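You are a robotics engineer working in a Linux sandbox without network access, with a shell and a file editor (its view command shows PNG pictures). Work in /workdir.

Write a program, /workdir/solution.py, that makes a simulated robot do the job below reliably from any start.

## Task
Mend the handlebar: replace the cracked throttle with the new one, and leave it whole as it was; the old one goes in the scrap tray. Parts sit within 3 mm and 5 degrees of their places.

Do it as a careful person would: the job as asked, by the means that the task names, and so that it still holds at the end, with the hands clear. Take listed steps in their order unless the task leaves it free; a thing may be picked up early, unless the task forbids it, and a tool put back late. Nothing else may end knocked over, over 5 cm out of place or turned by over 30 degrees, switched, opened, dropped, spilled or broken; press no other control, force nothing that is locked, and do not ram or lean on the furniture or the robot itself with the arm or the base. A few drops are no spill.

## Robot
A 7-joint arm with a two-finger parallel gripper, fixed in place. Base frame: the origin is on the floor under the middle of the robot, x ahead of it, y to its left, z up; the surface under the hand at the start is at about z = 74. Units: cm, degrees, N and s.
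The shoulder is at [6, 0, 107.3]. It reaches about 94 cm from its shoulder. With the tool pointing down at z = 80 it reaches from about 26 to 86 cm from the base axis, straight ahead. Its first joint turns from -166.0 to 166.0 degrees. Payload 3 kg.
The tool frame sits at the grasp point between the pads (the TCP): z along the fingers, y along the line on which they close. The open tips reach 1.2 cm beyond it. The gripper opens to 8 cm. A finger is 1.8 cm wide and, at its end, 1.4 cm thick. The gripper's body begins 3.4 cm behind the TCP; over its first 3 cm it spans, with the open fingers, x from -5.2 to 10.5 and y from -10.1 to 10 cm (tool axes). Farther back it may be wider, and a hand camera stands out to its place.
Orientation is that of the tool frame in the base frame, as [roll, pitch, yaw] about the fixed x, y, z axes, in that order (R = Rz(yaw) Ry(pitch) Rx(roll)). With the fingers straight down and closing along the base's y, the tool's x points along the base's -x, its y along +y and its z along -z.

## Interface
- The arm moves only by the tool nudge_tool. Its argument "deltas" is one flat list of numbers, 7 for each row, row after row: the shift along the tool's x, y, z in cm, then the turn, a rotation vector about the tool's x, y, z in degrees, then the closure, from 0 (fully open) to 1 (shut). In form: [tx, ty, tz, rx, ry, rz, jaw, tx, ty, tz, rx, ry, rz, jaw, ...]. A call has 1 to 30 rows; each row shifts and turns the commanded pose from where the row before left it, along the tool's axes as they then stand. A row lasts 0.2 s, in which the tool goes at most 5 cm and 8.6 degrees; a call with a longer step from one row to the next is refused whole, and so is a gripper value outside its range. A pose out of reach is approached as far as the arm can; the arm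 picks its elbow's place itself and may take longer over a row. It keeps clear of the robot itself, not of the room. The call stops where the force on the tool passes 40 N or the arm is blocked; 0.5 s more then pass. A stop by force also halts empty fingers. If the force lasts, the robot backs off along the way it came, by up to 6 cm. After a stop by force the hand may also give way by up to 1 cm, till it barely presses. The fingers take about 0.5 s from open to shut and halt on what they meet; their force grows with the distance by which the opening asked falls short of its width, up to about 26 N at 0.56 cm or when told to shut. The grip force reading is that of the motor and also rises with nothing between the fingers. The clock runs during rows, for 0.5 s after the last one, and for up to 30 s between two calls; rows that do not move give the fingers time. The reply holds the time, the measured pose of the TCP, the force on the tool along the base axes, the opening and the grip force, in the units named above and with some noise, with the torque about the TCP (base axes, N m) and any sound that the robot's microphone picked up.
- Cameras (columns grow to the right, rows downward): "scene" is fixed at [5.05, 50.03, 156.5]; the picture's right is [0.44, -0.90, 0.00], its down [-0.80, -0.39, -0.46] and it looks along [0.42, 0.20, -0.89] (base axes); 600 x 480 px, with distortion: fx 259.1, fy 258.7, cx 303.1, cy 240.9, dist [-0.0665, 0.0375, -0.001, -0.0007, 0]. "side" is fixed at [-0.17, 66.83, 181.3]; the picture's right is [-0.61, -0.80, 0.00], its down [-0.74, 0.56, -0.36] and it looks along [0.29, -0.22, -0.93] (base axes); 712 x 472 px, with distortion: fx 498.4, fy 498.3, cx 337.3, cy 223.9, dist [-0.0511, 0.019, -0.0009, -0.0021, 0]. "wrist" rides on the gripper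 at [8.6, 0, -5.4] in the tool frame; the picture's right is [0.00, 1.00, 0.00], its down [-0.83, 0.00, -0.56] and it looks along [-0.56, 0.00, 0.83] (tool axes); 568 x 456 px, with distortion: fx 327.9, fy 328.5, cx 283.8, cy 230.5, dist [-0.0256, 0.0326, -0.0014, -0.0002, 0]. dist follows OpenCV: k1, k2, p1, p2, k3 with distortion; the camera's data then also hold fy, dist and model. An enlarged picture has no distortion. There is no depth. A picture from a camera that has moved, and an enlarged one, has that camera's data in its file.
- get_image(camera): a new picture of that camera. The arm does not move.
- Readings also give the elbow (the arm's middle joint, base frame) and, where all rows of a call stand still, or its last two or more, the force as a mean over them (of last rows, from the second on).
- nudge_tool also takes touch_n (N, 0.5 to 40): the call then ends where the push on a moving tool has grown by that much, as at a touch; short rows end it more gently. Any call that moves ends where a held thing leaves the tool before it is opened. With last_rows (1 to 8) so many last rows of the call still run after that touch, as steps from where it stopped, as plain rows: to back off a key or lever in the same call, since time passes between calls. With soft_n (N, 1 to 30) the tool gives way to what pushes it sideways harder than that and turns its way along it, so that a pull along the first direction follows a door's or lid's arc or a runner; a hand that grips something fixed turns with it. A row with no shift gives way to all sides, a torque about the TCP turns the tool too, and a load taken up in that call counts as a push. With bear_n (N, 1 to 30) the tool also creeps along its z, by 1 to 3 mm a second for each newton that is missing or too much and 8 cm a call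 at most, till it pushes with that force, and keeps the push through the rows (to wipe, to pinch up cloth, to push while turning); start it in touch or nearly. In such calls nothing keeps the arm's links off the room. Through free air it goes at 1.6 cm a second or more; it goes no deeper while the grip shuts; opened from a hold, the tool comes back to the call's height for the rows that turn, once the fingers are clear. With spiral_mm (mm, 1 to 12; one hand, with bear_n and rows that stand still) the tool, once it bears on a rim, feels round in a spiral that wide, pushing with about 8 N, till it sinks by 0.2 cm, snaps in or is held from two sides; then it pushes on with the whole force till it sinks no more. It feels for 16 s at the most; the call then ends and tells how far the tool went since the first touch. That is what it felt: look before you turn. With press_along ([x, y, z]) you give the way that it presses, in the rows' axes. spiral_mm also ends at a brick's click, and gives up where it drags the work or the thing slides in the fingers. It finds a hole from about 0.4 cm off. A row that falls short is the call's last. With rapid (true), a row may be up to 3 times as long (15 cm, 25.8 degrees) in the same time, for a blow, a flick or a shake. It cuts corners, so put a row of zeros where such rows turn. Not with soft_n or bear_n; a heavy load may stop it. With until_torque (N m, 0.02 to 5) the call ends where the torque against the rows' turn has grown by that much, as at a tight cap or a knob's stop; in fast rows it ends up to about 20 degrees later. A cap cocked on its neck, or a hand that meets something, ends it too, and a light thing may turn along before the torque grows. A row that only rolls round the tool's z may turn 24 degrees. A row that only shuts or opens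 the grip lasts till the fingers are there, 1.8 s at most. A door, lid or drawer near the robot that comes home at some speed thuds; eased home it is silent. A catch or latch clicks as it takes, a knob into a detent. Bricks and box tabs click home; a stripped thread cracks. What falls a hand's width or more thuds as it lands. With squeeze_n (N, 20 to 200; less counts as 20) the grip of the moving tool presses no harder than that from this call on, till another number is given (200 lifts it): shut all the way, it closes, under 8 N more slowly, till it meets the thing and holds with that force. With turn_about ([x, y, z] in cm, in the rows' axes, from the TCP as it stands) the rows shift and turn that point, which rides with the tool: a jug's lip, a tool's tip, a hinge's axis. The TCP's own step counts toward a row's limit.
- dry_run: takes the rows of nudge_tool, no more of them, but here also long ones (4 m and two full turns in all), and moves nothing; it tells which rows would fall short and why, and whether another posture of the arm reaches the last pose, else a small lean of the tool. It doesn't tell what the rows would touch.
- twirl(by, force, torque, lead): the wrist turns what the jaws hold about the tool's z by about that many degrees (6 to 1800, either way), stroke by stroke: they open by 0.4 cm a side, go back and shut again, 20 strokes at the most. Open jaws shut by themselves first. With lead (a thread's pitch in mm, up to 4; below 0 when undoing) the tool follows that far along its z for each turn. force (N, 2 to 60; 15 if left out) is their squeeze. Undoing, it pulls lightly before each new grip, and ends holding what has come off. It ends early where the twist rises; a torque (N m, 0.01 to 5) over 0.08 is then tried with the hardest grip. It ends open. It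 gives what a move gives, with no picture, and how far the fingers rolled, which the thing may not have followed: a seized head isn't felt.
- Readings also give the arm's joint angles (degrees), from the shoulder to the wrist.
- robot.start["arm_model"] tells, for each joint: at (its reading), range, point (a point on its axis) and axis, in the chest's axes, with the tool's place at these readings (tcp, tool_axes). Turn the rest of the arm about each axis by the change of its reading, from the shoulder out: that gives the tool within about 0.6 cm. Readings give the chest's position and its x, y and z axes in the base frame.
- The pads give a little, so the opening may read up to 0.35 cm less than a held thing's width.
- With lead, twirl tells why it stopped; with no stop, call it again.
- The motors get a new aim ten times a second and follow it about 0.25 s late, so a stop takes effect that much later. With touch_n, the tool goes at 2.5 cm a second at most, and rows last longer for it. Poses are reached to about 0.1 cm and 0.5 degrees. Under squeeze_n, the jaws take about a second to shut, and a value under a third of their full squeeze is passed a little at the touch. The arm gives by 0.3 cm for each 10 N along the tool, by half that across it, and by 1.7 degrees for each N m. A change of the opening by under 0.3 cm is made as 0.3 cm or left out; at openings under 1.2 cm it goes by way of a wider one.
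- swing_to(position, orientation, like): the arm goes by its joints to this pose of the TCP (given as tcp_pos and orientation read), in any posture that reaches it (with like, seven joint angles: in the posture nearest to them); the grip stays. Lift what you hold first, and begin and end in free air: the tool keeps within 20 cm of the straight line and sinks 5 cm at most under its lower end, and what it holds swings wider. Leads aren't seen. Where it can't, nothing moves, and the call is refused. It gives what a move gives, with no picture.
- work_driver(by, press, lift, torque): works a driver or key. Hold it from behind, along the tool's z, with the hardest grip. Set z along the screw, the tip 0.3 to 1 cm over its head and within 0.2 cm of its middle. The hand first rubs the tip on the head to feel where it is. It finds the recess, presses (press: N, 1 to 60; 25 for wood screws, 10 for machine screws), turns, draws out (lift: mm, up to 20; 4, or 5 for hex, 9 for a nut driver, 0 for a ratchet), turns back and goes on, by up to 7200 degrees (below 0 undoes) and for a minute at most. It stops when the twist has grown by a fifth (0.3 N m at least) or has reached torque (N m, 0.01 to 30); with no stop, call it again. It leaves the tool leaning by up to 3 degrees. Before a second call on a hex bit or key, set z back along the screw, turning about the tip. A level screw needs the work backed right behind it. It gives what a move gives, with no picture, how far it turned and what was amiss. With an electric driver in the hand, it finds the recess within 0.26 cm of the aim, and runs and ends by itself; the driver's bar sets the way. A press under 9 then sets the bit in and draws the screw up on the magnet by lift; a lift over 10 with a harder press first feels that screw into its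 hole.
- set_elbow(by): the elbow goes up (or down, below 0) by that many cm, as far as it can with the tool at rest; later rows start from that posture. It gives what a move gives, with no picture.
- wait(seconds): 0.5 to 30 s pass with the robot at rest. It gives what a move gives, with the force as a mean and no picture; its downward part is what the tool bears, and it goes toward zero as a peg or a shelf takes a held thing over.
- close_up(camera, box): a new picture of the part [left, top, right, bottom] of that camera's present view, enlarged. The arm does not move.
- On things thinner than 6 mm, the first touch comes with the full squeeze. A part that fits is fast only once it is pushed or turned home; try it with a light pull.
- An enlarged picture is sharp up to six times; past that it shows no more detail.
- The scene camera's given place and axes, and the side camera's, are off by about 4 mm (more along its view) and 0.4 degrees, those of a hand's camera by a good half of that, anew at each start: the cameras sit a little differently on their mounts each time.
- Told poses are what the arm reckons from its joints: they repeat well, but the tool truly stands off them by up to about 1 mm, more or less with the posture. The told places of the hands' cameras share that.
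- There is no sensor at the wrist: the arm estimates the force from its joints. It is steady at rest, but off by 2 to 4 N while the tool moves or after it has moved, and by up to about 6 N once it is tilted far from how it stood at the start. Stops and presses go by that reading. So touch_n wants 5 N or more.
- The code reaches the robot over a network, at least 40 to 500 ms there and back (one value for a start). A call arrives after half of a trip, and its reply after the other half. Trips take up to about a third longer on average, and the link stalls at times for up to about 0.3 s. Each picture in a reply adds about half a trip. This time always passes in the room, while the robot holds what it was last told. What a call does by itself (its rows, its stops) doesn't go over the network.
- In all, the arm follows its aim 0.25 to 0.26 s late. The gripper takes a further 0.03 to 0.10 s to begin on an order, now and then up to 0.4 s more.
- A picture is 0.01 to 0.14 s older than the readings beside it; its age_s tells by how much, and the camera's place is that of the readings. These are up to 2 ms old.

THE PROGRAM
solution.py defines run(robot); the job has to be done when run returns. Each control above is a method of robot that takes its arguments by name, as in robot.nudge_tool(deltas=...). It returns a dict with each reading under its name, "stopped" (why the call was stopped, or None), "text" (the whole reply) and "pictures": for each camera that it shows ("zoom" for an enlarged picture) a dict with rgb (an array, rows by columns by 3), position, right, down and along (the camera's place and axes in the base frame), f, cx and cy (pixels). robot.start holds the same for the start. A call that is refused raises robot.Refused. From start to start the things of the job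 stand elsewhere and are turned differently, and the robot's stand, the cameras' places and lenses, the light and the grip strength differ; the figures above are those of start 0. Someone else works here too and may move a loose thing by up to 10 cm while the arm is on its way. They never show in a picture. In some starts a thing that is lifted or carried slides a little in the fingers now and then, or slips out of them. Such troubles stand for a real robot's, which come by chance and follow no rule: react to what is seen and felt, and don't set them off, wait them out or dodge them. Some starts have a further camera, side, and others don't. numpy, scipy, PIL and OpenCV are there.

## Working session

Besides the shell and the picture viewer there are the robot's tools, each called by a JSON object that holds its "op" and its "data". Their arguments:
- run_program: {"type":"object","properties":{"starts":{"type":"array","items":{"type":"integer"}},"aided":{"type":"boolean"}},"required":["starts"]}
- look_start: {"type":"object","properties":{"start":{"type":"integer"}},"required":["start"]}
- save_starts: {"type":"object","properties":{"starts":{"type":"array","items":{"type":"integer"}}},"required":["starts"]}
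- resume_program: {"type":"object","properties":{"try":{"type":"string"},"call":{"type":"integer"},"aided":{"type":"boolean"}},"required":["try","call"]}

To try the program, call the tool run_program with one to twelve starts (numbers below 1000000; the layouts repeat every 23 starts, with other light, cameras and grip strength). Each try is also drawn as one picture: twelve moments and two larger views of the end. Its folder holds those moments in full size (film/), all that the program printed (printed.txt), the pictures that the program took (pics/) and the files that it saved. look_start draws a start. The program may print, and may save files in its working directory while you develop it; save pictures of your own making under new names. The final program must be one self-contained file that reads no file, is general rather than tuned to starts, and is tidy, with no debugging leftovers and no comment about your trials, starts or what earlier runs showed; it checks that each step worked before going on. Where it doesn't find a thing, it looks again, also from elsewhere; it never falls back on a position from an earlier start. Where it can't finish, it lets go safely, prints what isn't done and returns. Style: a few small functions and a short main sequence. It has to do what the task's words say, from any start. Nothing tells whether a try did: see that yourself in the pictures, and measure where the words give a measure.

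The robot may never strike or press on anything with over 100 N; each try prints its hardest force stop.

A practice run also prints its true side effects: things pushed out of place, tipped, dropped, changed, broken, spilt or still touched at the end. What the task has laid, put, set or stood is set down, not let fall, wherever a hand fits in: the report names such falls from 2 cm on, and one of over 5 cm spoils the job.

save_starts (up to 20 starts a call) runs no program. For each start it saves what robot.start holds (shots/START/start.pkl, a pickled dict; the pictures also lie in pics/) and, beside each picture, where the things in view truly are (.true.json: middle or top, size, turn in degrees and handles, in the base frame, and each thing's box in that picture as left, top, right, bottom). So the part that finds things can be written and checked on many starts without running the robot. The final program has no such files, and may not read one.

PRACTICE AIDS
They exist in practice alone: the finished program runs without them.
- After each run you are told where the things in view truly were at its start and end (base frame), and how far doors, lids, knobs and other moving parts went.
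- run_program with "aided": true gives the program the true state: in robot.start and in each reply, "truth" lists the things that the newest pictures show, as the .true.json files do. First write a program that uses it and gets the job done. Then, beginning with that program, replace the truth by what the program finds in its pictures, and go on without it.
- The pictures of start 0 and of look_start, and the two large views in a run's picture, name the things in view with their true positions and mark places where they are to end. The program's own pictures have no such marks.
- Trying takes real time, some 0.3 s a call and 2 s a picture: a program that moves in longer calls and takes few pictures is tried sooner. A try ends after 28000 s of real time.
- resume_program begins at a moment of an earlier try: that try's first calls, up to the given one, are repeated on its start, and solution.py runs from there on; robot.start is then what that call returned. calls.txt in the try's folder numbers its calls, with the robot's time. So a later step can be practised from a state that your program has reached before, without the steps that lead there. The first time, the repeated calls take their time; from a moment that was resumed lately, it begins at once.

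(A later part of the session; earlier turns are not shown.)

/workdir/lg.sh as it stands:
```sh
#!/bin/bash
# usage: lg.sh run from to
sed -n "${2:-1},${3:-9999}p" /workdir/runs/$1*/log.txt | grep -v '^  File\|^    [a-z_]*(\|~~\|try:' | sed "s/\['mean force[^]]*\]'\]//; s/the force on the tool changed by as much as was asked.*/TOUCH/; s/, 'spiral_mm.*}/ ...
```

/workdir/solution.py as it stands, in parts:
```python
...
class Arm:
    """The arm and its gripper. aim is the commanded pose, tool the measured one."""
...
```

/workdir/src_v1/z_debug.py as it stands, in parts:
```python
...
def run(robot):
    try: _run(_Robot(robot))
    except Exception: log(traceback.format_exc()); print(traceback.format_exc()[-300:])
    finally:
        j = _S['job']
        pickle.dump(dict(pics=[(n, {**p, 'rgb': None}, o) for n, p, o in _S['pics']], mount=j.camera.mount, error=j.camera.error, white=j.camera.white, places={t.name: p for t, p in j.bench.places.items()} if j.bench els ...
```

{"op": "run_program", "data": {"starts": [0,1,2,3,4,5], "aided": true}}

```text
start 0: the program ran to its end; ended at 239 s after 138 calls; force stops 0; side effects: hb grip is still touched; picture: runs/024_start0/film.png
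truly, at the start (base frame, cm): new throttle middle [37.6, 42.0, 77.3], turned -29.0 degrees; spacer collar middle [46.5, 47.7, 84.5], turned 45.0 degrees; half grip middle [49.3, 44.9, 84.5], turned 135.0 degrees; bar end cap middle [51.8, 42.3, 84.5], turned 135.0 degrees; cracked throttle middle [43.7, 50.5, 84.5], turned -45.0 degrees; scrap tray top [19.2, 53.1, 74.4], turned -45.0 degrees; parts rest middle [47.5, 36.4, 75.0], turned -29.0 degrees; scrap tray middle [19.2, 53.1, 75.5], turned -45.0 degrees
truly, at the end (base frame, cm): new throttle middle [43.7, 50.5, 84.5], turned 45.0 degrees; spacer collar middle [46.5, 47.7, 84.5], turned 45.0 degrees; half grip middle [55.7, 31.9, 77.1], turned 60.0 degrees; bar end cap middle [60.4, 29.2, 77.3], turned -154.0 degrees; cracked throttle middle [19.2, 52.6, 76.5], turned 77.0 degrees; scrap tray top [19.2, 53.1, 74.4], turned -45.0 degrees; parts rest middle [47.6, 36.4, 75.0], turned -29.0 degrees; leaflet middle [67.6, 55.9, 87.3], turned -38.0 degrees; scrap tray middle [19.2, 53.1, 75.5], turned -45.0 degrees
T239: stopped in row 1: the held thing left the tool; the commanded pose is now the measured one
^^^^^^^^^^^^^
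  File "solution.py", line 509, in grip
    self.send([self.aim])
    ~~~~~~~~~^^^^^^^^^^^^
  File "solution.py", line 488, in send
    raise Trouble(self.reading["stopped"])
<run_path>.Trouble: stopped in row 1: the held thing left the tool; the commanded pose is now the measured one

start 1: the program ran to its end; ended at 261 s after 152 calls; force stops 0; side effects: none; picture: runs/024_start1/film.png
truly, at the start (base frame, cm): new throttle middle [48.9, -31.3, 77.3], turned -128.0 degrees; spacer collar middle [51.2, -50.0, 84.5], turned -45.0 degrees; half grip middle [48.4, -52.9, 84.5], turned 45.0 degrees; bar end cap middle [45.9, -55.4, 84.5], turned 45.0 degrees; cracked throttle middle [54.0, -47.2, 84.5], turned -135.0 degrees; scrap tray top [59.7, -48.8, 74.4], turned -72.0 degrees; parts rest middle [41.9, -40.1, 75.0], turned -128.0 degrees
truly, at the end (base frame, cm): new throttle middle [54.0, -47.2, 84.5], turned 136.0 degrees; spacer collar middle [51.3, -50.0, 84.5], turned -45.0 degrees; half grip middle [48.4, -52.8, 84.5], turned -45.0 degrees; bar end cap middle [45.9, -55.4, 84.5], turned 135.0 degrees; cracked throttle middle [62.1, -51.8, 76.5], turned 66.0 degrees; scrap tray top [59.7, -48.8, 74.4], turned -72.0 degrees; scrap tray middle [59.7, -48.8, 75.5], turned -72.0 degrees; parts rest middle [42.1, -40.2, 75.0], turned -128.0 degrees; leaflet middle [71.1, -71.4, 87.3], turned -136.0 degrees

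start 2: the program ran to its end; ended at 98 s after 58 calls; force stops 0; side effects: hb collar is still touched; picture: runs/024_start2/film.png
truly, at the start (base frame, cm): new throttle middle [45.9, 16.9, 77.3], turned -65.0 degrees; spacer collar middle [53.6, 26.5, 84.5], turned 45.0 degrees; half grip middle [56.4, 23.6, 84.5], turned 135.0 degrees; bar end cap middle [58.9, 21.1, 84.5], turned 135.0 degrees; cracked throttle middle [50.8, 29.3, 84.5], turned -45.0 degrees; scrap tray top [52.7, 32.7, 74.4], turned 101.0 degrees
truly, at the end (base frame, cm): new throttle middle [45.9, 16.9, 77.3], turned -65.0 degrees; spacer collar middle [53.6, 26.5, 84.5], turned 45.0 degrees; half grip middle [54.5, -1.8, 77.2], turned 25.0 degrees; bar end cap middle [56.9, -6.9, 77.3], turned 47.0 degrees; cracked throttle middle [50.8, 29.3, 84.5], turned -45.0 degrees; scrap tray top [52.7, 32.7, 74.4], turned 101.0 degrees; scrap tray middle [52.7, 32.7, 75.5], turned 101.0 degrees; parts rest middle [50.6, 6.7, 75.0], turned -65.0 degrees; leaflet middle [77.7, 46.0, 87.3], turned -45.0 degrees
T98: the spacer collar is not seen in the fingers
heck_hold(job)
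    ~~~~~~~~~~^^^^^
  File "solution.py", line 960, in g
    try: out = f(*a, **k)
               ~^^^^^^^^^
  File "solution.py", line 822, in check_hold
    raise Trouble(f"the {part.name} is not seen in the fingers")
<run_path>.Trouble: the spacer collar is not seen in the fingers

start 3: the program ran to its end; ended at 305 s after 168 calls; force stops 0; side effects: none; picture: runs/024_start3/film.png
truly, at the start (base frame, cm): new throttle middle [59.1, 37.4, 77.3], turned -37.0 degrees; spacer collar middle [64.2, 44.2, 84.5], turned 45.0 degrees; half grip middle [67.0, 41.3, 84.5], turned 135.0 degrees; bar end cap middle [69.5, 38.8, 84.5], turned 135.0 degrees; cracked throttle middle [61.4, 46.9, 84.5], turned -45.0 degrees; scrap tray top [36.8, 49.6, 74.4], turned -45.0 degrees
truly, at the end (base frame, cm): new throttle middle [61.4, 46.9, 84.5], turned 45.0 degrees; spacer collar middle [64.1, 44.2, 84.5], turned 45.0 degrees; half grip middle [67.0, 41.3, 84.5], turned 45.0 degrees; bar end cap middle [69.5, 38.8, 84.5], turned 45.0 degrees; cracked throttle middle [36.9, 48.8, 76.5], turned 151.0 degrees; scrap tray top [36.8, 49.6, 74.4], turned -45.0 degrees; parts rest middle [68.1, 30.5, 75.0], turned -38.0 degrees; leaflet middle [88.0, 48.5, 87.3], turned -32.0 degrees; scrap tray middle [36.8, 49.6, 75.5], turned -45.0 degrees

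start 4: the program ran to its end; ended at 140 s after 92 calls; force stops 0; side effects: hb throttle is still touched; picture: runs/024_start4/film.png
truly, at the start (base frame, cm): new throttle middle [51.5, -41.4, 77.3], turned -122.0 degrees; spacer collar middle [54.8, -53.6, 84.5], turned -45.0 degrees; half grip middle [51.9, -56.4, 84.5], turned 45.0 degrees; bar end cap middle [49.4, -58.9, 84.5], turned 45.0 degrees; cracked throttle middle [57.5, -50.8, 84.5], turned -135.0 degrees; scrap tray top [60.2, -26.2, 74.4], turned -135.0 degrees; scrap tray middle [60.2, -26.2, 75.5], turned -135.0 degrees
truly, at the end (base frame, cm): new throttle middle [47.2, -62.4, 81.1], turned 165.0 degrees; spacer collar middle [29.5, -64.1, 75.8], turned -45.0 degrees; half grip middle [40.8, -59.1, 77.2], turned 148.0 degrees; bar end cap middle [38.0, -63.7, 77.3], turned 131.0 degrees; cracked throttle middle [59.7, -26.3, 76.5], turned -29.0 degrees; scrap tray top [60.2, -26.2, 74.4], turned -135.0 degrees; parts rest middle [45.8, -51.2, 75.0], turned -122.0 degrees; leaflet middle [63.1, -73.3, 87.3], turned -137.0 degrees; scrap tray middle [60.2, -26.2, 75.5], turned -135.0 degrees
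T140: the new throttle is not seen in the fingers
check_hold(job)
    ~~~~~~~~~~^^^^^
  File "solution.py", line 960, in g
    try: out = f(*a, **k)
               ~^^^^^^^^^
  File "solution.py", line 822, in check_hold
    raise Trouble(f"the {part.name} is not seen in the fingers")
<run_path>.Trouble: the new throttle is not seen in the fingers

start 5: the program ran to its end; ended at 162 s after 85 calls; force stops 0; side effects: none; picture: runs/024_start5/film.png
truly, at the start (base frame, cm): new throttle middle [54.9, 15.0, 77.3], turned -99.0 degrees; spacer collar middle [71.6, 5.9, 84.5], turned 0.0 degrees; half grip middle [71.6, 1.9, 84.5], turned 90.0 degrees; bar end cap middle [71.6, -1.7, 84.5], turned 90.0 degrees; cracked throttle middle [71.6, 9.8, 84.5], turned -90.0 degrees; scrap tray top [69.6, 14.9, 74.4], turned -116.0 degrees; parts rest middle [53.1, 3.8, 75.0], turned -99.0 degrees; scrap tray middle [69.6, 14.9, 75.5], turned -116.0 degrees
truly, at the end (base frame, cm): new throttle middle [55.0, 15.0, 77.3], turned -99.0 degrees; spacer collar middle [51.3, -7.2, 77.5], turned -9.0 degrees; half grip middle [52.7, 1.2, 77.2], turned -9.0 degrees; bar end cap middle [50.8, -10.6, 77.3], turned 80.0 degrees; cracked throttle middle [70.3, 12.8, 76.5], turned -115.0 degrees; scrap tray top [69.6, 14.9, 74.4], turned -116.0 degrees; scrap tray middle [69.6, 14.9, 75.5], turned -116.0 degrees; parts rest middle [53.1, 3.8, 75.0], turned -99.0 degrees; leaflet middle [99.1, 13.0, 87.3], turned -91.0 degrees
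T162: the cracked throttle is not where it was
in=1.5)
    ~~~~~~~~~~^^^^^^^^^^^^^^^^^^^^^^^
  File "solution.py", line 960, in g
    try: out = f(*a, **k)
               ~^^^^^^^^^
  File "solution.py", line 802, in check_part
    raise Trouble(f"the {part.name} is not where it was")
<run_path>.Trouble: the cracked throttle is not where it was
```

```bash
cd /workdir && sed -i 's/    except Exception: log(traceback.format_exc()); print(traceback.format_exc()\[-300:\])/    except Trouble: pass\n    except Exception: log(traceback.format_exc()); print(traceback.format_exc()[-300:])/' src/z_debug.py; for s in 0 2 4 5; do echo == $s; ./lg.sh 024_start$s 1 400 190 | grep -v 'Traceback\|raise Tr\|run_path\|\^^' | tail -14; done
```

```text
== 0
check_part spacer collar
    seen spacer collar [-7.42 -0.02 -0.04] ax[ 1.   -0.01 -0.  ] score 0.93 truth err [-0.02 -0.05 -0.12]
pick_up half grip its_seat
  #133 231s tcp [-7.14 -0.    7.6 ] err [-0.02  0.01  0.  ] F [ 0. -1. -0.] op 4.77 q [-10.  48. -79.]  
  #134 233s tcp [10.14 -4.66  0.43] err [-0.06  0.07  0.06] F [-0. -1.  1.] op 4.77 q [ -14.   35. -108.]  
check_part half grip
    seen half grip [10.39 -4.65 -7.2 ] ax[0.96 0.27 0.03] score 0.98 truth err [ 0.12 -0.02  0.03]
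  #136 234s tcp [10.43 -4.7  -2.08] err [0.14 0.01 0.02] F [ 1. -1.  1.] op 4.77 q [ -16.   32. -106.]  
  #137 238s tcp [10.4  -4.67 -6.94] err [ 0.02 -0.01 -0.04] F [-1. -1.  1.] op 4.77 q [ -19.   28. -104.] {'touch_n': 8} 
  #138 239s tcp [10.4  -4.69 -7.03] err [ 0.02 -0.04 -0.13] F [-1. -1.  1.] op 2.3 q [ -19.   28. -104.]  ['mean force: [-1.03, -0.42, 1.05]', 'stopped in row 1: the held thing left the tool
TROUBLE stopped in row 1: the held thing left the tool; the commanded pose is now the measured one
    arm.grip(hold.width - GENTLY if part is GRIP and not bench.on_bar(pose) else 0)
    self.send([self.aim])

== 2
check_part half grip
    seen half grip [ 13.32 -19.31  -7.24] ax[ 0.94 -0.35  0.02] score 0.92 truth err [-0.06  0.07  0.09]
pick_up spacer collar the_rest
  #52 89s tcp [ 13.41 -19.29   0.47] err [ 0.03 -0.01 -0.03] F [-0.  1. -0.] op 5.18 q [  18.   29. -131.]  
  #53 91s tcp [-7.1   0.02  7.6 ] err [-0.05  0.02 -0.  ] F [ 1. -0. -1.] op 5.18 q [   7.   41. -110.]  
check_part spacer collar
    seen spacer collar [-7.39  0.01  0.01] ax[ 1. -0. -0.] score 0.91 truth err [-0.13  0.01 -0.  ]
  #55 93s tcp [-6.97 -0.01  5.17] err [ 0.07 -0.02  0.06] F [ 0. -0.  1.] op 5.18 q [   9.   38. -112.]  
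  #56 96s tcp [-7.08  0.03  0.28] err [-0.05  0.01 -0.03] F [-0. -0.  0.] op 5.18 q [  14.   32. -115.] {'touch_n': 8} 
  #57 98s tcp [-7.08  0.01  0.27] err [-0.04 -0.01 -0.04] F [-0.  0.  1.] op 3.46 q [  14.   32. -115.]  
check_hold
TROUBLE the spacer collar is not seen in the fingers
    held spacer collar in tool [-0.35 -0.    0.3 ] ax [ 1.  0. -0.] at [-7.43  0.01 -0.03] ax[ 1.   -0.01 -0.  ] score 0.37 truth err [-0.17  0.01 -0.04]

== 4
  #85 128s tcp [-11.53 -12.11  -0.  ] err [-0.07  0.08 -0.01] F [-1.  1.  0.] op 5.1 q [   3.   18. -113.]  
check_part new throttle
    seen new throttle [-13.73 -10.91  -7.17] ax[ 0.98  0.22 -0.01] score 0.84 truth err [-0.05  0.03 -0.18]
  #87 129s tcp [-12.14 -11.7   -2.28] err [ 0.   -0.02  0.01] F [ 0.  0. -0.] op 5.1 q [   2.   16. -112.]  
  #88 132s tcp [-13.07 -10.8   -6.85] err [0.01 0.04 0.04] F [ 1. -0. -2.] op 5.1 q [   0.   12. -111.] {'touch_n': 8} 
  #89 134s tcp [-13.07 -10.8   -6.83] err [0.01 0.04 0.06] F [-1. -1.  1.] op 3.42 q [   0.   13. -111.]  
  #90 136s tcp [-11.53 -12.18   0.03] err [ 0.03  0.01 -0.06] F [-0.  0. -2.] op 3.19 q [   3.   19. -113.]  
slide_on 
  #91 140s tcp [ 5.42 -0.04  0.33] err [0.06 0.04 0.05] F [-1.  0. -1.] op 3.15 q [   0.   34. -110.]  
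check_hold
TROUBLE the new throttle is not seen in the fingers
    held new throttle in tool [-0.59  0.    0.4 ] ax [ 0.98 -0.   -0.17] at [4.76 0.04 0.05] ax[ 1. -0. -0.] score 0.07 truth err [ 0.52 -0.95  3.22]
    if put(job, goal):

== 5
  #78 152s tcp [-11.21  -5.36  -0.51] err [-0.03  0.01  0.03] F [-1. -2.  0.] op 3.4 q [  -0.  -19. -188.]  
check_hold
    held cracked throttle in tool [-0.51  0.01  0.26] ax [0.99 0.   0.16] at [-11.27  -5.63  -1.01] ax[-0.04  0.9   0.44] score 0.79 truth err [-0.    0.02  0.05]
  #80 154s tcp [-12.49  -3.05  -4.12] err [ 0.02 -0.06 -0.03] F [-0. -1. -1.] op 3.4 q [  -1.  -20. -189.]  
  #81 156s tcp [-13.04  -1.9   -5.7 ] err [ 0.04 -0.01 -0.04] F [-2. -1.  1.] op 3.4 q [  -1.  -19. -189.] {'touch_n': 8} 
  #82 158s tcp [-12.95  -1.83  -6.25] err [0.12 0.06 1.01] F [ 0. -0.  2.] op 3.4 q [  -2.  -20. -189.] {'touch_n': 5} ['stopped in row 5: TOUCH
let_go
  #83 160s tcp [-13.03  -1.91  -6.23] err [-0.08 -0.08  0.02] F [-0. -1.  2.] op 5.12 q [  -1.  -20. -189.]  
  #84 162s tcp [-11.22  -5.42  -0.36] err [-0.13 -0.02 -0.01] F [-2. -1. -3.] op 5.12 q [  -4.  -18. -185.]  
check_part cracked throttle
TROUBLE the cracked throttle is not where it was
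    seen cracked throttle [-13.01  -2.1   -6.75] ax[-0.06  0.9   0.44] score 0.31 truth err [ 1.25 -0.63  1.23]
    if put(job, goal):
```

```bash
cd /workdir && cat mont.py; ls runs/024_start2/pics | tail -4;  ls runs/024_start4/pics | tail -4; ls runs/024_start5/pics | tail -4; grep -h 'held\|seen' runs/024_start[013]/log.txt | sed 's/.* \(held\|seen\) \([a-z ]*\) \(in tool\)\?.*score/\1 \2/' | cut -c1-90 | column -c 200
```

```text
import sys,cv2,numpy as np
def mont(files,out,cols=3,w=600,labels=None):
    ims=[]
    for k,f in enumerate(files):
        im=cv2.imread(f) if isinstance(f,str) else f
        if im is None: im=np.zeros((480,600,3),np.uint8)
        h=int(w*0.8)
        s=min(w/im.shape[1],h/im.shape[0])
        im=cv2.resize(im,None,fx=s,fy=s,interpolation=cv2.INTER_AREA if s<1 else cv2.INTER_CUBIC)
        c=np.zeros((h,w,3),np.uint8); c[:im.shape[0],:im.shape[1]]=im[:h,:w]
        cv2.putText(c,labels[k] if labels else (f[-32:] if isinstance(f,str) else str(k)),(4,14),0,0.5,(0,255,255),1)
        ims.append(c)
    while len(ims)%cols: ims.append(np.zeros_like(ims[0]))
    cv2.imwrite(out,np.vstack([np.hstack(ims[i:i+cols]) for i in range(0,len(ims),cols)]))
if __name__=='__main__':
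    mont(sys.argv[4:],sys.argv[1],int(sys.argv[2]),int(sys.argv[3]))
069_wrist.json
069_wrist.png
074_wrist.json
074_wrist.png
105_wrist.json
105_wrist.png
113_wrist.json
113_wrist.png
101_wrist.json
101_wrist.png
108_wrist.json
108_wrist.pngbash: column: command not found
```

```bash
cd /workdir && python3 mont.py pics/f1.png 2 640 runs/024_start2/pics/074_wrist.png runs/024_start4/pics/105_wrist.png runs/024_start4/pics/113_wrist.png runs/024_start5/pics/108_wrist.png; grep -h '    held\|    seen' runs/024_start[013]/log.txt | sed 's/ *\(held\|seen\) \([a-z ]*\).*score/\1 \2/' | cut -c1-80 | paste - - 
```

```text
seen bar end cap  0.93 truth err [ 0.03  0.03 -0.07]	held bar end cap in tool  0.95 truth err [0.15 0.02 0.03]
held bar end cap in tool  1.00 truth err [ 0.13 -0.05  0.01]	seen bar end cap  0.83 truth err [0.03 0.01 0.07]
seen half grip  0.83 truth err [ 0.04 -0.03 -0.09]	held half grip in tool  0.90 truth err [ 0.06 -0.02 -0.06]
held half grip in tool  0.97 truth err [ 0.11 -0.05 -0.03]	seen half grip  0.98 truth err [ 0.04 -0.01 -0.  ]
seen spacer collar  0.93 truth err [ 0.07 -0.04 -0.09]	held spacer collar in tool  0.74 truth err [ 0.11 -0.09 -0.04]
held spacer collar in tool  0.93 truth err [0.16 0.02 0.03]	seen spacer collar  1.00 truth err [ 0.04 -0.01 -0.05]
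seen cracked throttle  0.92 truth err [ 0.09 -0.06 -0.09]	held cracked throttle in tool  0.77 truth err [ 0.01 -0.06 -0.07]
held cracked throttle in tool  0.86 truth err [ 0.03  0.02 -0.08]	seen cracked throttle  0.70 truth err [ 0.03 -0.03  0.01]
seen new throttle  0.95 truth err [ 0.04 -0.06 -0.04]	held new throttle in tool  0.96 truth err [ 0.04 -0.02 -0.01]
seen new throttle  0.79 truth err [ 0.15  0.08 -0.2 ]	seen new throttle  1.00 truth err [ 0.08 -0.03 -0.09]
held new throttle in tool  1.00 truth err [-0.07 -0.09 -0.16]	seen new throttle  0.86 truth err [ 0.02 -0.04 -0.19]
seen spacer collar  1.00 truth err [0.03 0.01 0.  ]	held spacer collar in tool  0.91 truth err [ 0.18 -0.05 -0.04]
seen spacer collar  0.93 truth err [-0.02 -0.05 -0.12]	seen half grip  0.98 truth err [ 0.12 -0.02  0.03]
seen bar end cap  0.95 truth err [ 0.1  -0.01 -0.03]	held bar end cap in tool  0.93 truth err [ 0.16 -0.    0.15]
held bar end cap in tool  1.00 truth err [ 0.11 -0.01  0.1 ]	seen bar end cap  0.85 truth err [0.02 0.04 0.06]
seen half grip  0.81 truth err [ 0.05  0.04 -0.04]	held half grip in tool  0.88 truth err [0.04 0.04 0.05]
held half grip in tool  0.98 truth err [0.08 0.05 0.03]	seen half grip  0.96 truth err [0.04 0.04 0.08]
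seen spacer collar  0.91 truth err [ 0.05  0.07 -0.05]	held spacer collar in tool  0.74 truth err [0.17 0.02 0.05]
held spacer collar in tool  0.94 truth err [ 0.08 -0.02  0.14]	seen spacer collar  0.99 truth err [ 0.05  0.01 -0.02]
seen cracked throttle  0.88 truth err [ 0.1   0.1  -0.04]	held cracked throttle in tool  0.55 truth err [-0.05  0.02  0.04]
held cracked throttle in tool  0.80 truth err [ 0.06 -0.09  0.03]	seen cracked throttle  0.56 truth err [0.21 0.01 0.44]
seen new throttle  0.99 truth err [-0.02  0.05  0.02]	held new throttle in tool  0.96 truth err [-0.05  0.02 -0.03]
seen new throttle  0.83 truth err [ 0.06  0.09 -0.07]	seen spacer collar  1.00 truth err [0.04 0.06 0.05]
held spacer collar in tool  0.97 truth err [0.09 0.02 0.04]	seen spacer collar  0.91 truth err [0.16 0.01 0.02]
seen half grip  0.94 truth err [0.09 0.09 0.11]	held half grip in tool  0.97 truth err [0.06 0.04 0.14]
seen half grip  0.81 truth err [0.1  0.08 0.02]	seen bar end cap  0.84 truth err [0.01 0.07 0.07]
held bar end cap in tool  0.81 truth err [0.21 0.01 0.1 ]	seen bar end cap  0.97 truth err [0.13 0.   0.14]
seen bar end cap  0.94 truth err [-0.07  0.07 -0.24]	held bar end cap in tool  0.92 truth err [ 0.07  0.04 -0.09]
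held bar end cap in tool  1.00 truth err [ 0.05 -0.06 -0.07]	seen bar end cap  0.79 truth err [-0.08 -0.02 -0.13]
seen half grip  0.83 truth err [-0.05  0.05 -0.27]	held half grip in tool  0.85 truth err [-0.05  0.04 -0.21]
held half grip in tool  0.94 truth err [-0.09 -0.   -0.19]	seen half grip  0.96 truth err [-0.09 -0.05 -0.19]
seen spacer collar  0.95 truth err [-0.06 -0.01 -0.25]	held spacer collar in tool  0.81 truth err [ 0.02  0.01 -0.16]
held spacer collar in tool  0.95 truth err [-0.02 -0.06 -0.13]	seen spacer collar  1.00 truth err [ 0.03 -0.02 -0.2 ]
seen cracked throttle  0.92 truth err [-0.11  0.05 -0.25]	held cracked throttle in tool  0.57 truth err [-0.12  0.09 -0.22]
held cracked throttle in tool  0.73 truth err [-0.08  0.   -0.29]	seen cracked throttle  0.65 truth err [-0.11  0.14 -0.29]
seen new throttle  0.89 truth err [-0.04 -0.04 -0.21]	held new throttle in tool  0.94 truth err [ 0.04 -0.02 -0.27]
seen new throttle  0.72 truth err [ 0.01  0.06 -0.41]	seen new throttle  0.92 truth err [-0.09 -0.02 -0.21]
held new throttle in tool  0.94 truth err [-0.11  0.06 -0.22]	seen new throttle  0.83 truth err [-0.1   0.05 -0.21]
seen spacer collar  1.00 truth err [-0.   -0.03 -0.22]	held spacer collar in tool  0.94 truth err [ 0.01  0.09 -0.1 ]
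seen spacer collar  0.95 truth err [ 0.01  0.05 -0.22]	seen half grip  0.97 truth err [-0.02  0.02 -0.2 ]
held half grip in tool  0.85 truth err [-0.09  0.01 -0.21]	seen half grip  0.81 truth err [-0.05  0.02 -0.14]
seen bar end cap  0.78 truth err [-0.01  0.03 -0.13]	held bar end cap in tool  0.76 truth err [ 0.01 -0.05 -0.08]
seen bar end cap  0.91 truth err [-0.03  0.03 -0.13]	
```

View /workdir/pics/f1.png

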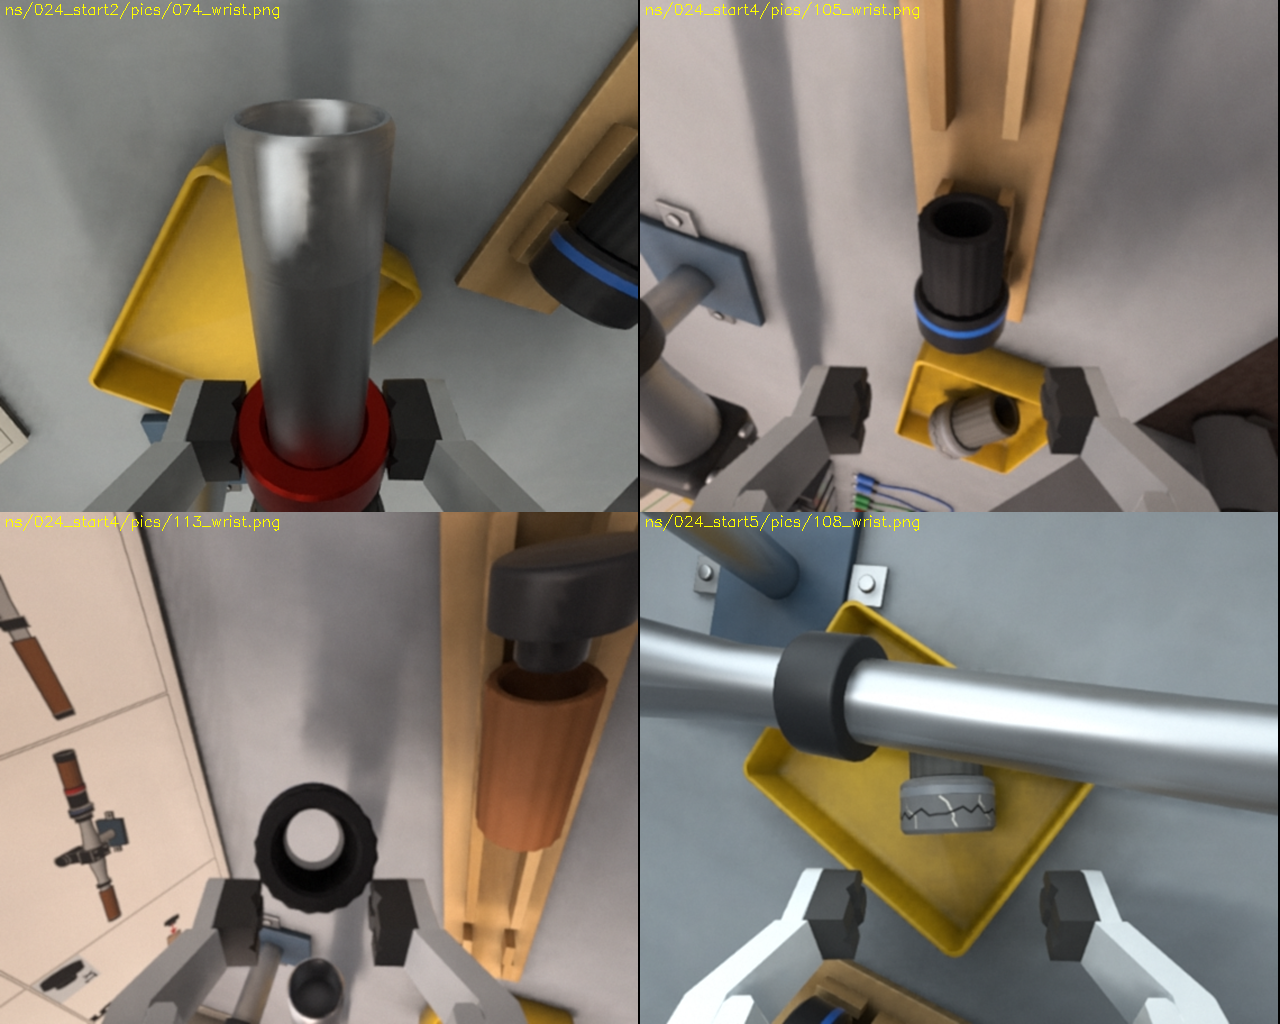

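```bash
cd /workdir && grep '#138' runs/024_start0/log.txt; grep -h -A5 'seen half grip' runs/024_start[13]/log.txt | grep 'op 2\.' | cut -c1-150; cat > x3.py <<'E'

def run(robot):
    arm=Arm(robot)
    def g(*ws):
        rows=[]
        for w in ws: rows+=[0,0,0,0,0,0,1-w/8]
        r=robot.nudge_tool(deltas=rows); print(ws,'->',r['opening'],r['grasp_force'],(r['stopped'] or '')[:40])
    for w in (2.58,2.58,2.7,2.7,2.45):
        g(w); g(w,w,w); g(4.8)
    for w in (2.58,2.58,2.4):
        g(3.3); g(w); g(w,w,w); g(4.8)
    for w in (2.58,2.58):
        g(4.2,3.6,3.2,2.9,w,w,w); g(w,w,w); g(4.8)
E
cat src/[a-y]_*.py x3.py > solution.py
```

```text
  #138 239s tcp [10.4  -4.69 -7.03] err [ 0.02 -0.04 -0.13] F [-1. -1.  1.] op 2.3 q [ -19.   28. -104.]  ['mean force: [-1.03, -0.42, 1.05]', 'stopped in row 1: the held thing left the tool; the commanded pose is now the measured one']
  #123 211s tcp [  1.54 -12.29  -6.83] err [-0.01 -0.02  0.02] F [0. 1. 0.] op 2.74 q [-19.  26. -95.]  ['mean force: [0.53, -1.45, 0.61]']
  #124 213s tcp [  1.25 -12.29   0.43] err [-0.06 -0.01 -0.02] F [ 2. -1. -3.] op 2.74 q [-15.  34. -98.]  
  #139 255s tcp [ 7.89 -6.44 -6.96] err [ 0.    0.02 -0.01] F [0. 0. 0.] op 2.84 q [ -27.   46. -103.]  ['mean force: [0.39, 0.07, 0.42]']
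  #140 257s tcp [ 7.75 -6.46  0.33] err [-0.02 -0.04 -0.02] F [ 1.  1. -1.] op 2.84 q [ -25.   51. -104.]  
```

{"op": "resume_program", "data": {"try": "024_start0", "call": 137}}

```text
start 0: the program ran to its end; ended at 282 s after 33 calls; force stops 0; side effects: none; picture: runs/025_start0/film.png
truly, at the start (base frame, cm): new throttle middle [37.6, 42.0, 77.3], turned -29.0 degrees; spacer collar middle [46.5, 47.7, 84.5], turned 45.0 degrees; half grip middle [49.3, 44.9, 84.5], turned 135.0 degrees; bar end cap middle [51.8, 42.3, 84.5], turned 135.0 degrees; cracked throttle middle [43.7, 50.5, 84.5], turned -45.0 degrees; scrap tray top [19.2, 53.1, 74.4], turned -45.0 degrees; parts rest middle [47.5, 36.4, 75.0], turned -29.0 degrees; scrap tray middle [19.2, 53.1, 75.5], turned -45.0 degrees
truly, at the end (base frame, cm): new throttle middle [43.7, 50.5, 84.5], turned 45.0 degrees; spacer collar middle [46.5, 47.7, 84.5], turned 45.0 degrees; half grip middle [55.6, 31.9, 77.2], turned 61.0 degrees; bar end cap middle [60.4, 29.1, 77.3], turned -165.0 degrees; cracked throttle middle [19.2, 52.6, 76.5], turned 77.0 degrees; scrap tray top [19.2, 53.1, 74.4], turned -45.0 degrees; parts rest middle [47.6, 36.4, 75.0], turned -29.0 degrees; leaflet middle [67.6, 55.9, 87.3], turned -38.0 degrees; scrap tray middle [19.2, 53.1, 75.5], turned -45.0 degrees
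(2.58,) -> 2.3 18.5 stopped in row 1: the held thing left th
(2.58, 2.58, 2.58) -> 2.3 18.4 
(4.8,) -> 4.8 0.0 
(2.58,) -> 2.75 8.0 
(2.58, 2.58, 2.58) -> 2.72 7.5 
(4.8,) -> 4.83 0.1 
(2.7,) -> 2.75 0.2 stopped in row 1: the held thing left th
(2.7, 2.7, 2.7) -> 2.82 5.1 
(4.8,) -> 4.8 0.1 
(2.7,) -> 2.4 16.8 stopped in row 1: the held thing left th
(2.7, 2.7, 2.7) -> 2.85 4.0 
(4.8,) -> 4.83 0.2 
(2.45,) -> 2.66 8.0 
(2.45, 2.45, 2.45) -> 2.66 8.8 
(4.8,) -> 4.77 0.0 
(3.3,) -> 3.26 0.0 
(2.58,) -> 2.72 4.3 stopped in row 1: the held thing left th
(2.58, 2.58, 2.58) -> 2.72 7.7 
(4.8,) -> 4.83 0.0 
(3.3,) -> 3.33 0.1 
(2.58,) -> 2.75 7.6 
(2.58, 2.58, 2.58) -> 2.72 7.3 
(4.8,) -> 4.83 0.0 
(3.3,) -> 3.33 0.1 
(2.4,) -> 2.62 9.8 
(2.4, 2.4, 2.4) -> 2.62 9.4 
(4.8,) -> 4.8 0.1 
(4.2, 3.6, 3.2, 2.9, 2.58, 2.58, 2.58) -> 2.72 6.9 stopped in row 7: the held thing left th
(2.58, 2.58, 2.58) -> 2.75 6.5 
(4.8,) -> 4.83 0.0 
(4.2, 3.6, 3.2, 2.9, 2.58, 2.58, 2.58) -> 2.75 7.2 
(2.58, 2.58, 2.58) -> 2.72 6.7 
(4.8,) -> 4.83 0.0
```

```bash
cd /workdir && grep -v '^  #' runs/024_start5/log.txt | cut -c1-260 | head -32; python3 - <<'E'
import json,glob
print(open(glob.glob('/workdir/runs/024_start4/calls.txt')[0]).read()[:300])
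E
ls runs/024_start4/film runs/024_start4/pics | head -50 | tr '\n' ' '
```

```text
first_survey
find_bar
overview
measure_bar
    bar [71.68 -1.51 84.39] [-0.01 -1.   -0.01] cam [ 0.18  0.07 -0.21] [-0.05 -0.01 -0.  ] [('leaflet', '[-14.76  18.61 -10.48] ax[ 1.   -0.01  0.  ]'), ('parts rest', '[ -5.31 -18.39 -10.49] ax[ 0.99 -0.16  0.01]'), ('scrap tray', '[-16.32  -1.9  -10.66] ax[
pick_up bar end cap the_rest
check_part bar end cap
    seen bar end cap [0.17 0.01 0.  ] ax[1. 0. 0.] score 0.95 truth err [-0.02  0.09 -0.1 ]
check_hold
    held bar end cap in tool [-0.71 -0.04  0.14] ax [ 1.    0.01 -0.02] at [ 0.31 -0.02  0.14] ax[ 1.   -0.    0.01] score 0.80 truth err [0.12 0.06 0.03]
set_down 
check_hold
    held bar end cap in tool [-0.73 -0.08  0.1 ] ax [ 1.    0.01 -0.02] at [  9.22 -20.78   0.32] ax[ 0.99 -0.16  0.01] score 0.97 truth err [0.1  0.04 0.06]
let_go
check_part bar end cap
    seen bar end cap [  9.24 -20.79  -7.03] ax[ 0.99 -0.16 -0.01] score 0.79 truth err [-0.02  0.03  0.01]
pick_up half grip the_rest
check_part half grip
    seen half grip [-3.35 -0.02 -0.01] ax[ 1. -0.  0.] score 0.81 truth err [ 0.06  0.09 -0.1 ]
check_hold
    held half grip in tool [ 0.09 -0.06  0.15] ax [ 1.    0.01 -0.01] at [-3.32  0.    0.05] ax[ 1.   -0.    0.01] score 0.80 truth err [ 0.09  0.11 -0.04]
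set_down 
check_hold
    held half grip in tool [ 0.08 -0.01  0.25] ax [ 1.    0.01 -0.01] at [ -2.43 -18.89  -0.06] ax[ 0.99 -0.16  0.01] score 0.79 truth err [ 0.06  0.11 -0.05]
let_go
check_part half grip
    seen half grip [ -2.57 -18.92  -7.2 ] ax[ 0.99 -0.16  0.02] score 0.96 truth err [-0.02  0.08  0.  ]
pick_up spacer collar the_rest
check_part spacer collar
    seen spacer collar [-7.36 -0.05 -0.  ] ax[ 1. -0. -0.] score 0.92 truth err [ 0.05  0.08 -0.07]
check_hold
    held spacer collar in tool [-0.18 -0.03  0.16] ax [ 1. -0.  0.] at [-7.31 -0.06  0.02] ax[ 1.    0.01 -0.  ] score 0.64 truth err [ 0.1   0.07 -0.04]
1 0.8 s nudge_tool
2 2.5 s nudge_tool
3 2.6 s get_image
4 5.2 s nudge_tool
5 5.2 s get_image
6 7.5 s nudge_tool
7 7.6 s get_image
8 9.3 s nudge_tool
9 9.3 s get_image
10 13.2 s nudge_tool
11 13.2 s get_image
12 17.5 s nudge_tool
13 17.6 s get_image
14 19.8 s nudge_tool
15 19.9 s get_image
16 23.7 s 
runs/024_start4/film: 00_0s.png 01_13s.png 02_26s.png 03_40s.png 04_52s.png 05_64s.png 06_77s.png 07_91s.png 08_103s.png 09_118s.png 10_132s.png 11_140s.png  runs/024_start4/pics: 000_scene.json 000_scene.png 000_side.json 000_side.png 000_wrist.json 000_wrist.png 003_wrist.json 003_wrist.png 006_wrist.json 006_wrist.png 008_wrist.json 008_wrist.png 010_wrist.json 010_wrist.png 013_wrist.json 013_wrist.png 015_wrist.json 015_wrist.png 018_wrist.json 018_wrist.png 020_wrist.json 020_wrist.png 023_wrist.json 023_wrist.png 027_wrist.json 027_wrist.png 032_wrist.json 032_wrist.png 035_wrist.json 035_wrist.png 042_wrist.json 042_wrist.png 046_wrist.json 046_wrist.png 051_wrist.json 
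```

```bash
cd /workdir && grep -h 'heard' runs/024_*/log.txt | sed 's/tcp.*op//; s/press_along[^]]*\]//' | cut -c1-260; grep -h -A9 'held bar end cap' runs/024_start[13]/log.txt | grep -A1 'bear_n' | sed "s/'press_along[^]]*\]//" | cut -c1-330
```

```text
  #27 47s ']
  #27 44s ']
  #147 255s ped in row 2: it sank and bears again, or is held from two sides; the commanded pose is now the measured o']
  #27 48s ']
  #29 51s ']
  #163 297s ped in row 2: it sank and bears again, or is held from two sides; the commanded pose is now the measured o']
  #27 42s ']
  #29 56s ']
  #147 255s tcp [ 1.04 -0.    0.36] err [-1.66 -0.04  0.19] F [2. 2. 0.] op 3.2 q [-11.  46. -93.] {'bear_n': 10, 'spiral_mm': 5, } ['mean force: [-5.34, -5.81, 0.12]', 'the tool went since the first touch: [0.05, 0.11, 0.05]', 'heard: snap', 'stopped in row 2: it sank and bears again, or is held from two sides; the commanded po
  #148 256s tcp [ 1.05 -0.01  0.36] err [ 0.88 -0.01 -0.  ] F [17.  4. -1.] op 3.2 q [-11.  46. -93.] {'touch_n': 30} 
--
  #163 297s tcp [ 1.08 -0.05  0.29] err [-1.7  -0.04  0.13] F [0. 2. 1.] op 3.23 q [-25.  33. -92.] {'bear_n': 10, 'spiral_mm': 5, } ['mean force: [2.14, -1.33, 1.99]', 'the tool went since the first touch: [-0.07, 0.07, 0.03]', 'heard: snap', 'stopped in row 2: it sank and bears again, or is held from two sides; the commanded p
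  #164 299s tcp [ 1.08 -0.07  0.29] err [ 0.84 -0.01  0.  ] F [13.  6. -1.] op 3.23 q [-25.  33. -91.] {'touch_n': 30} 
```

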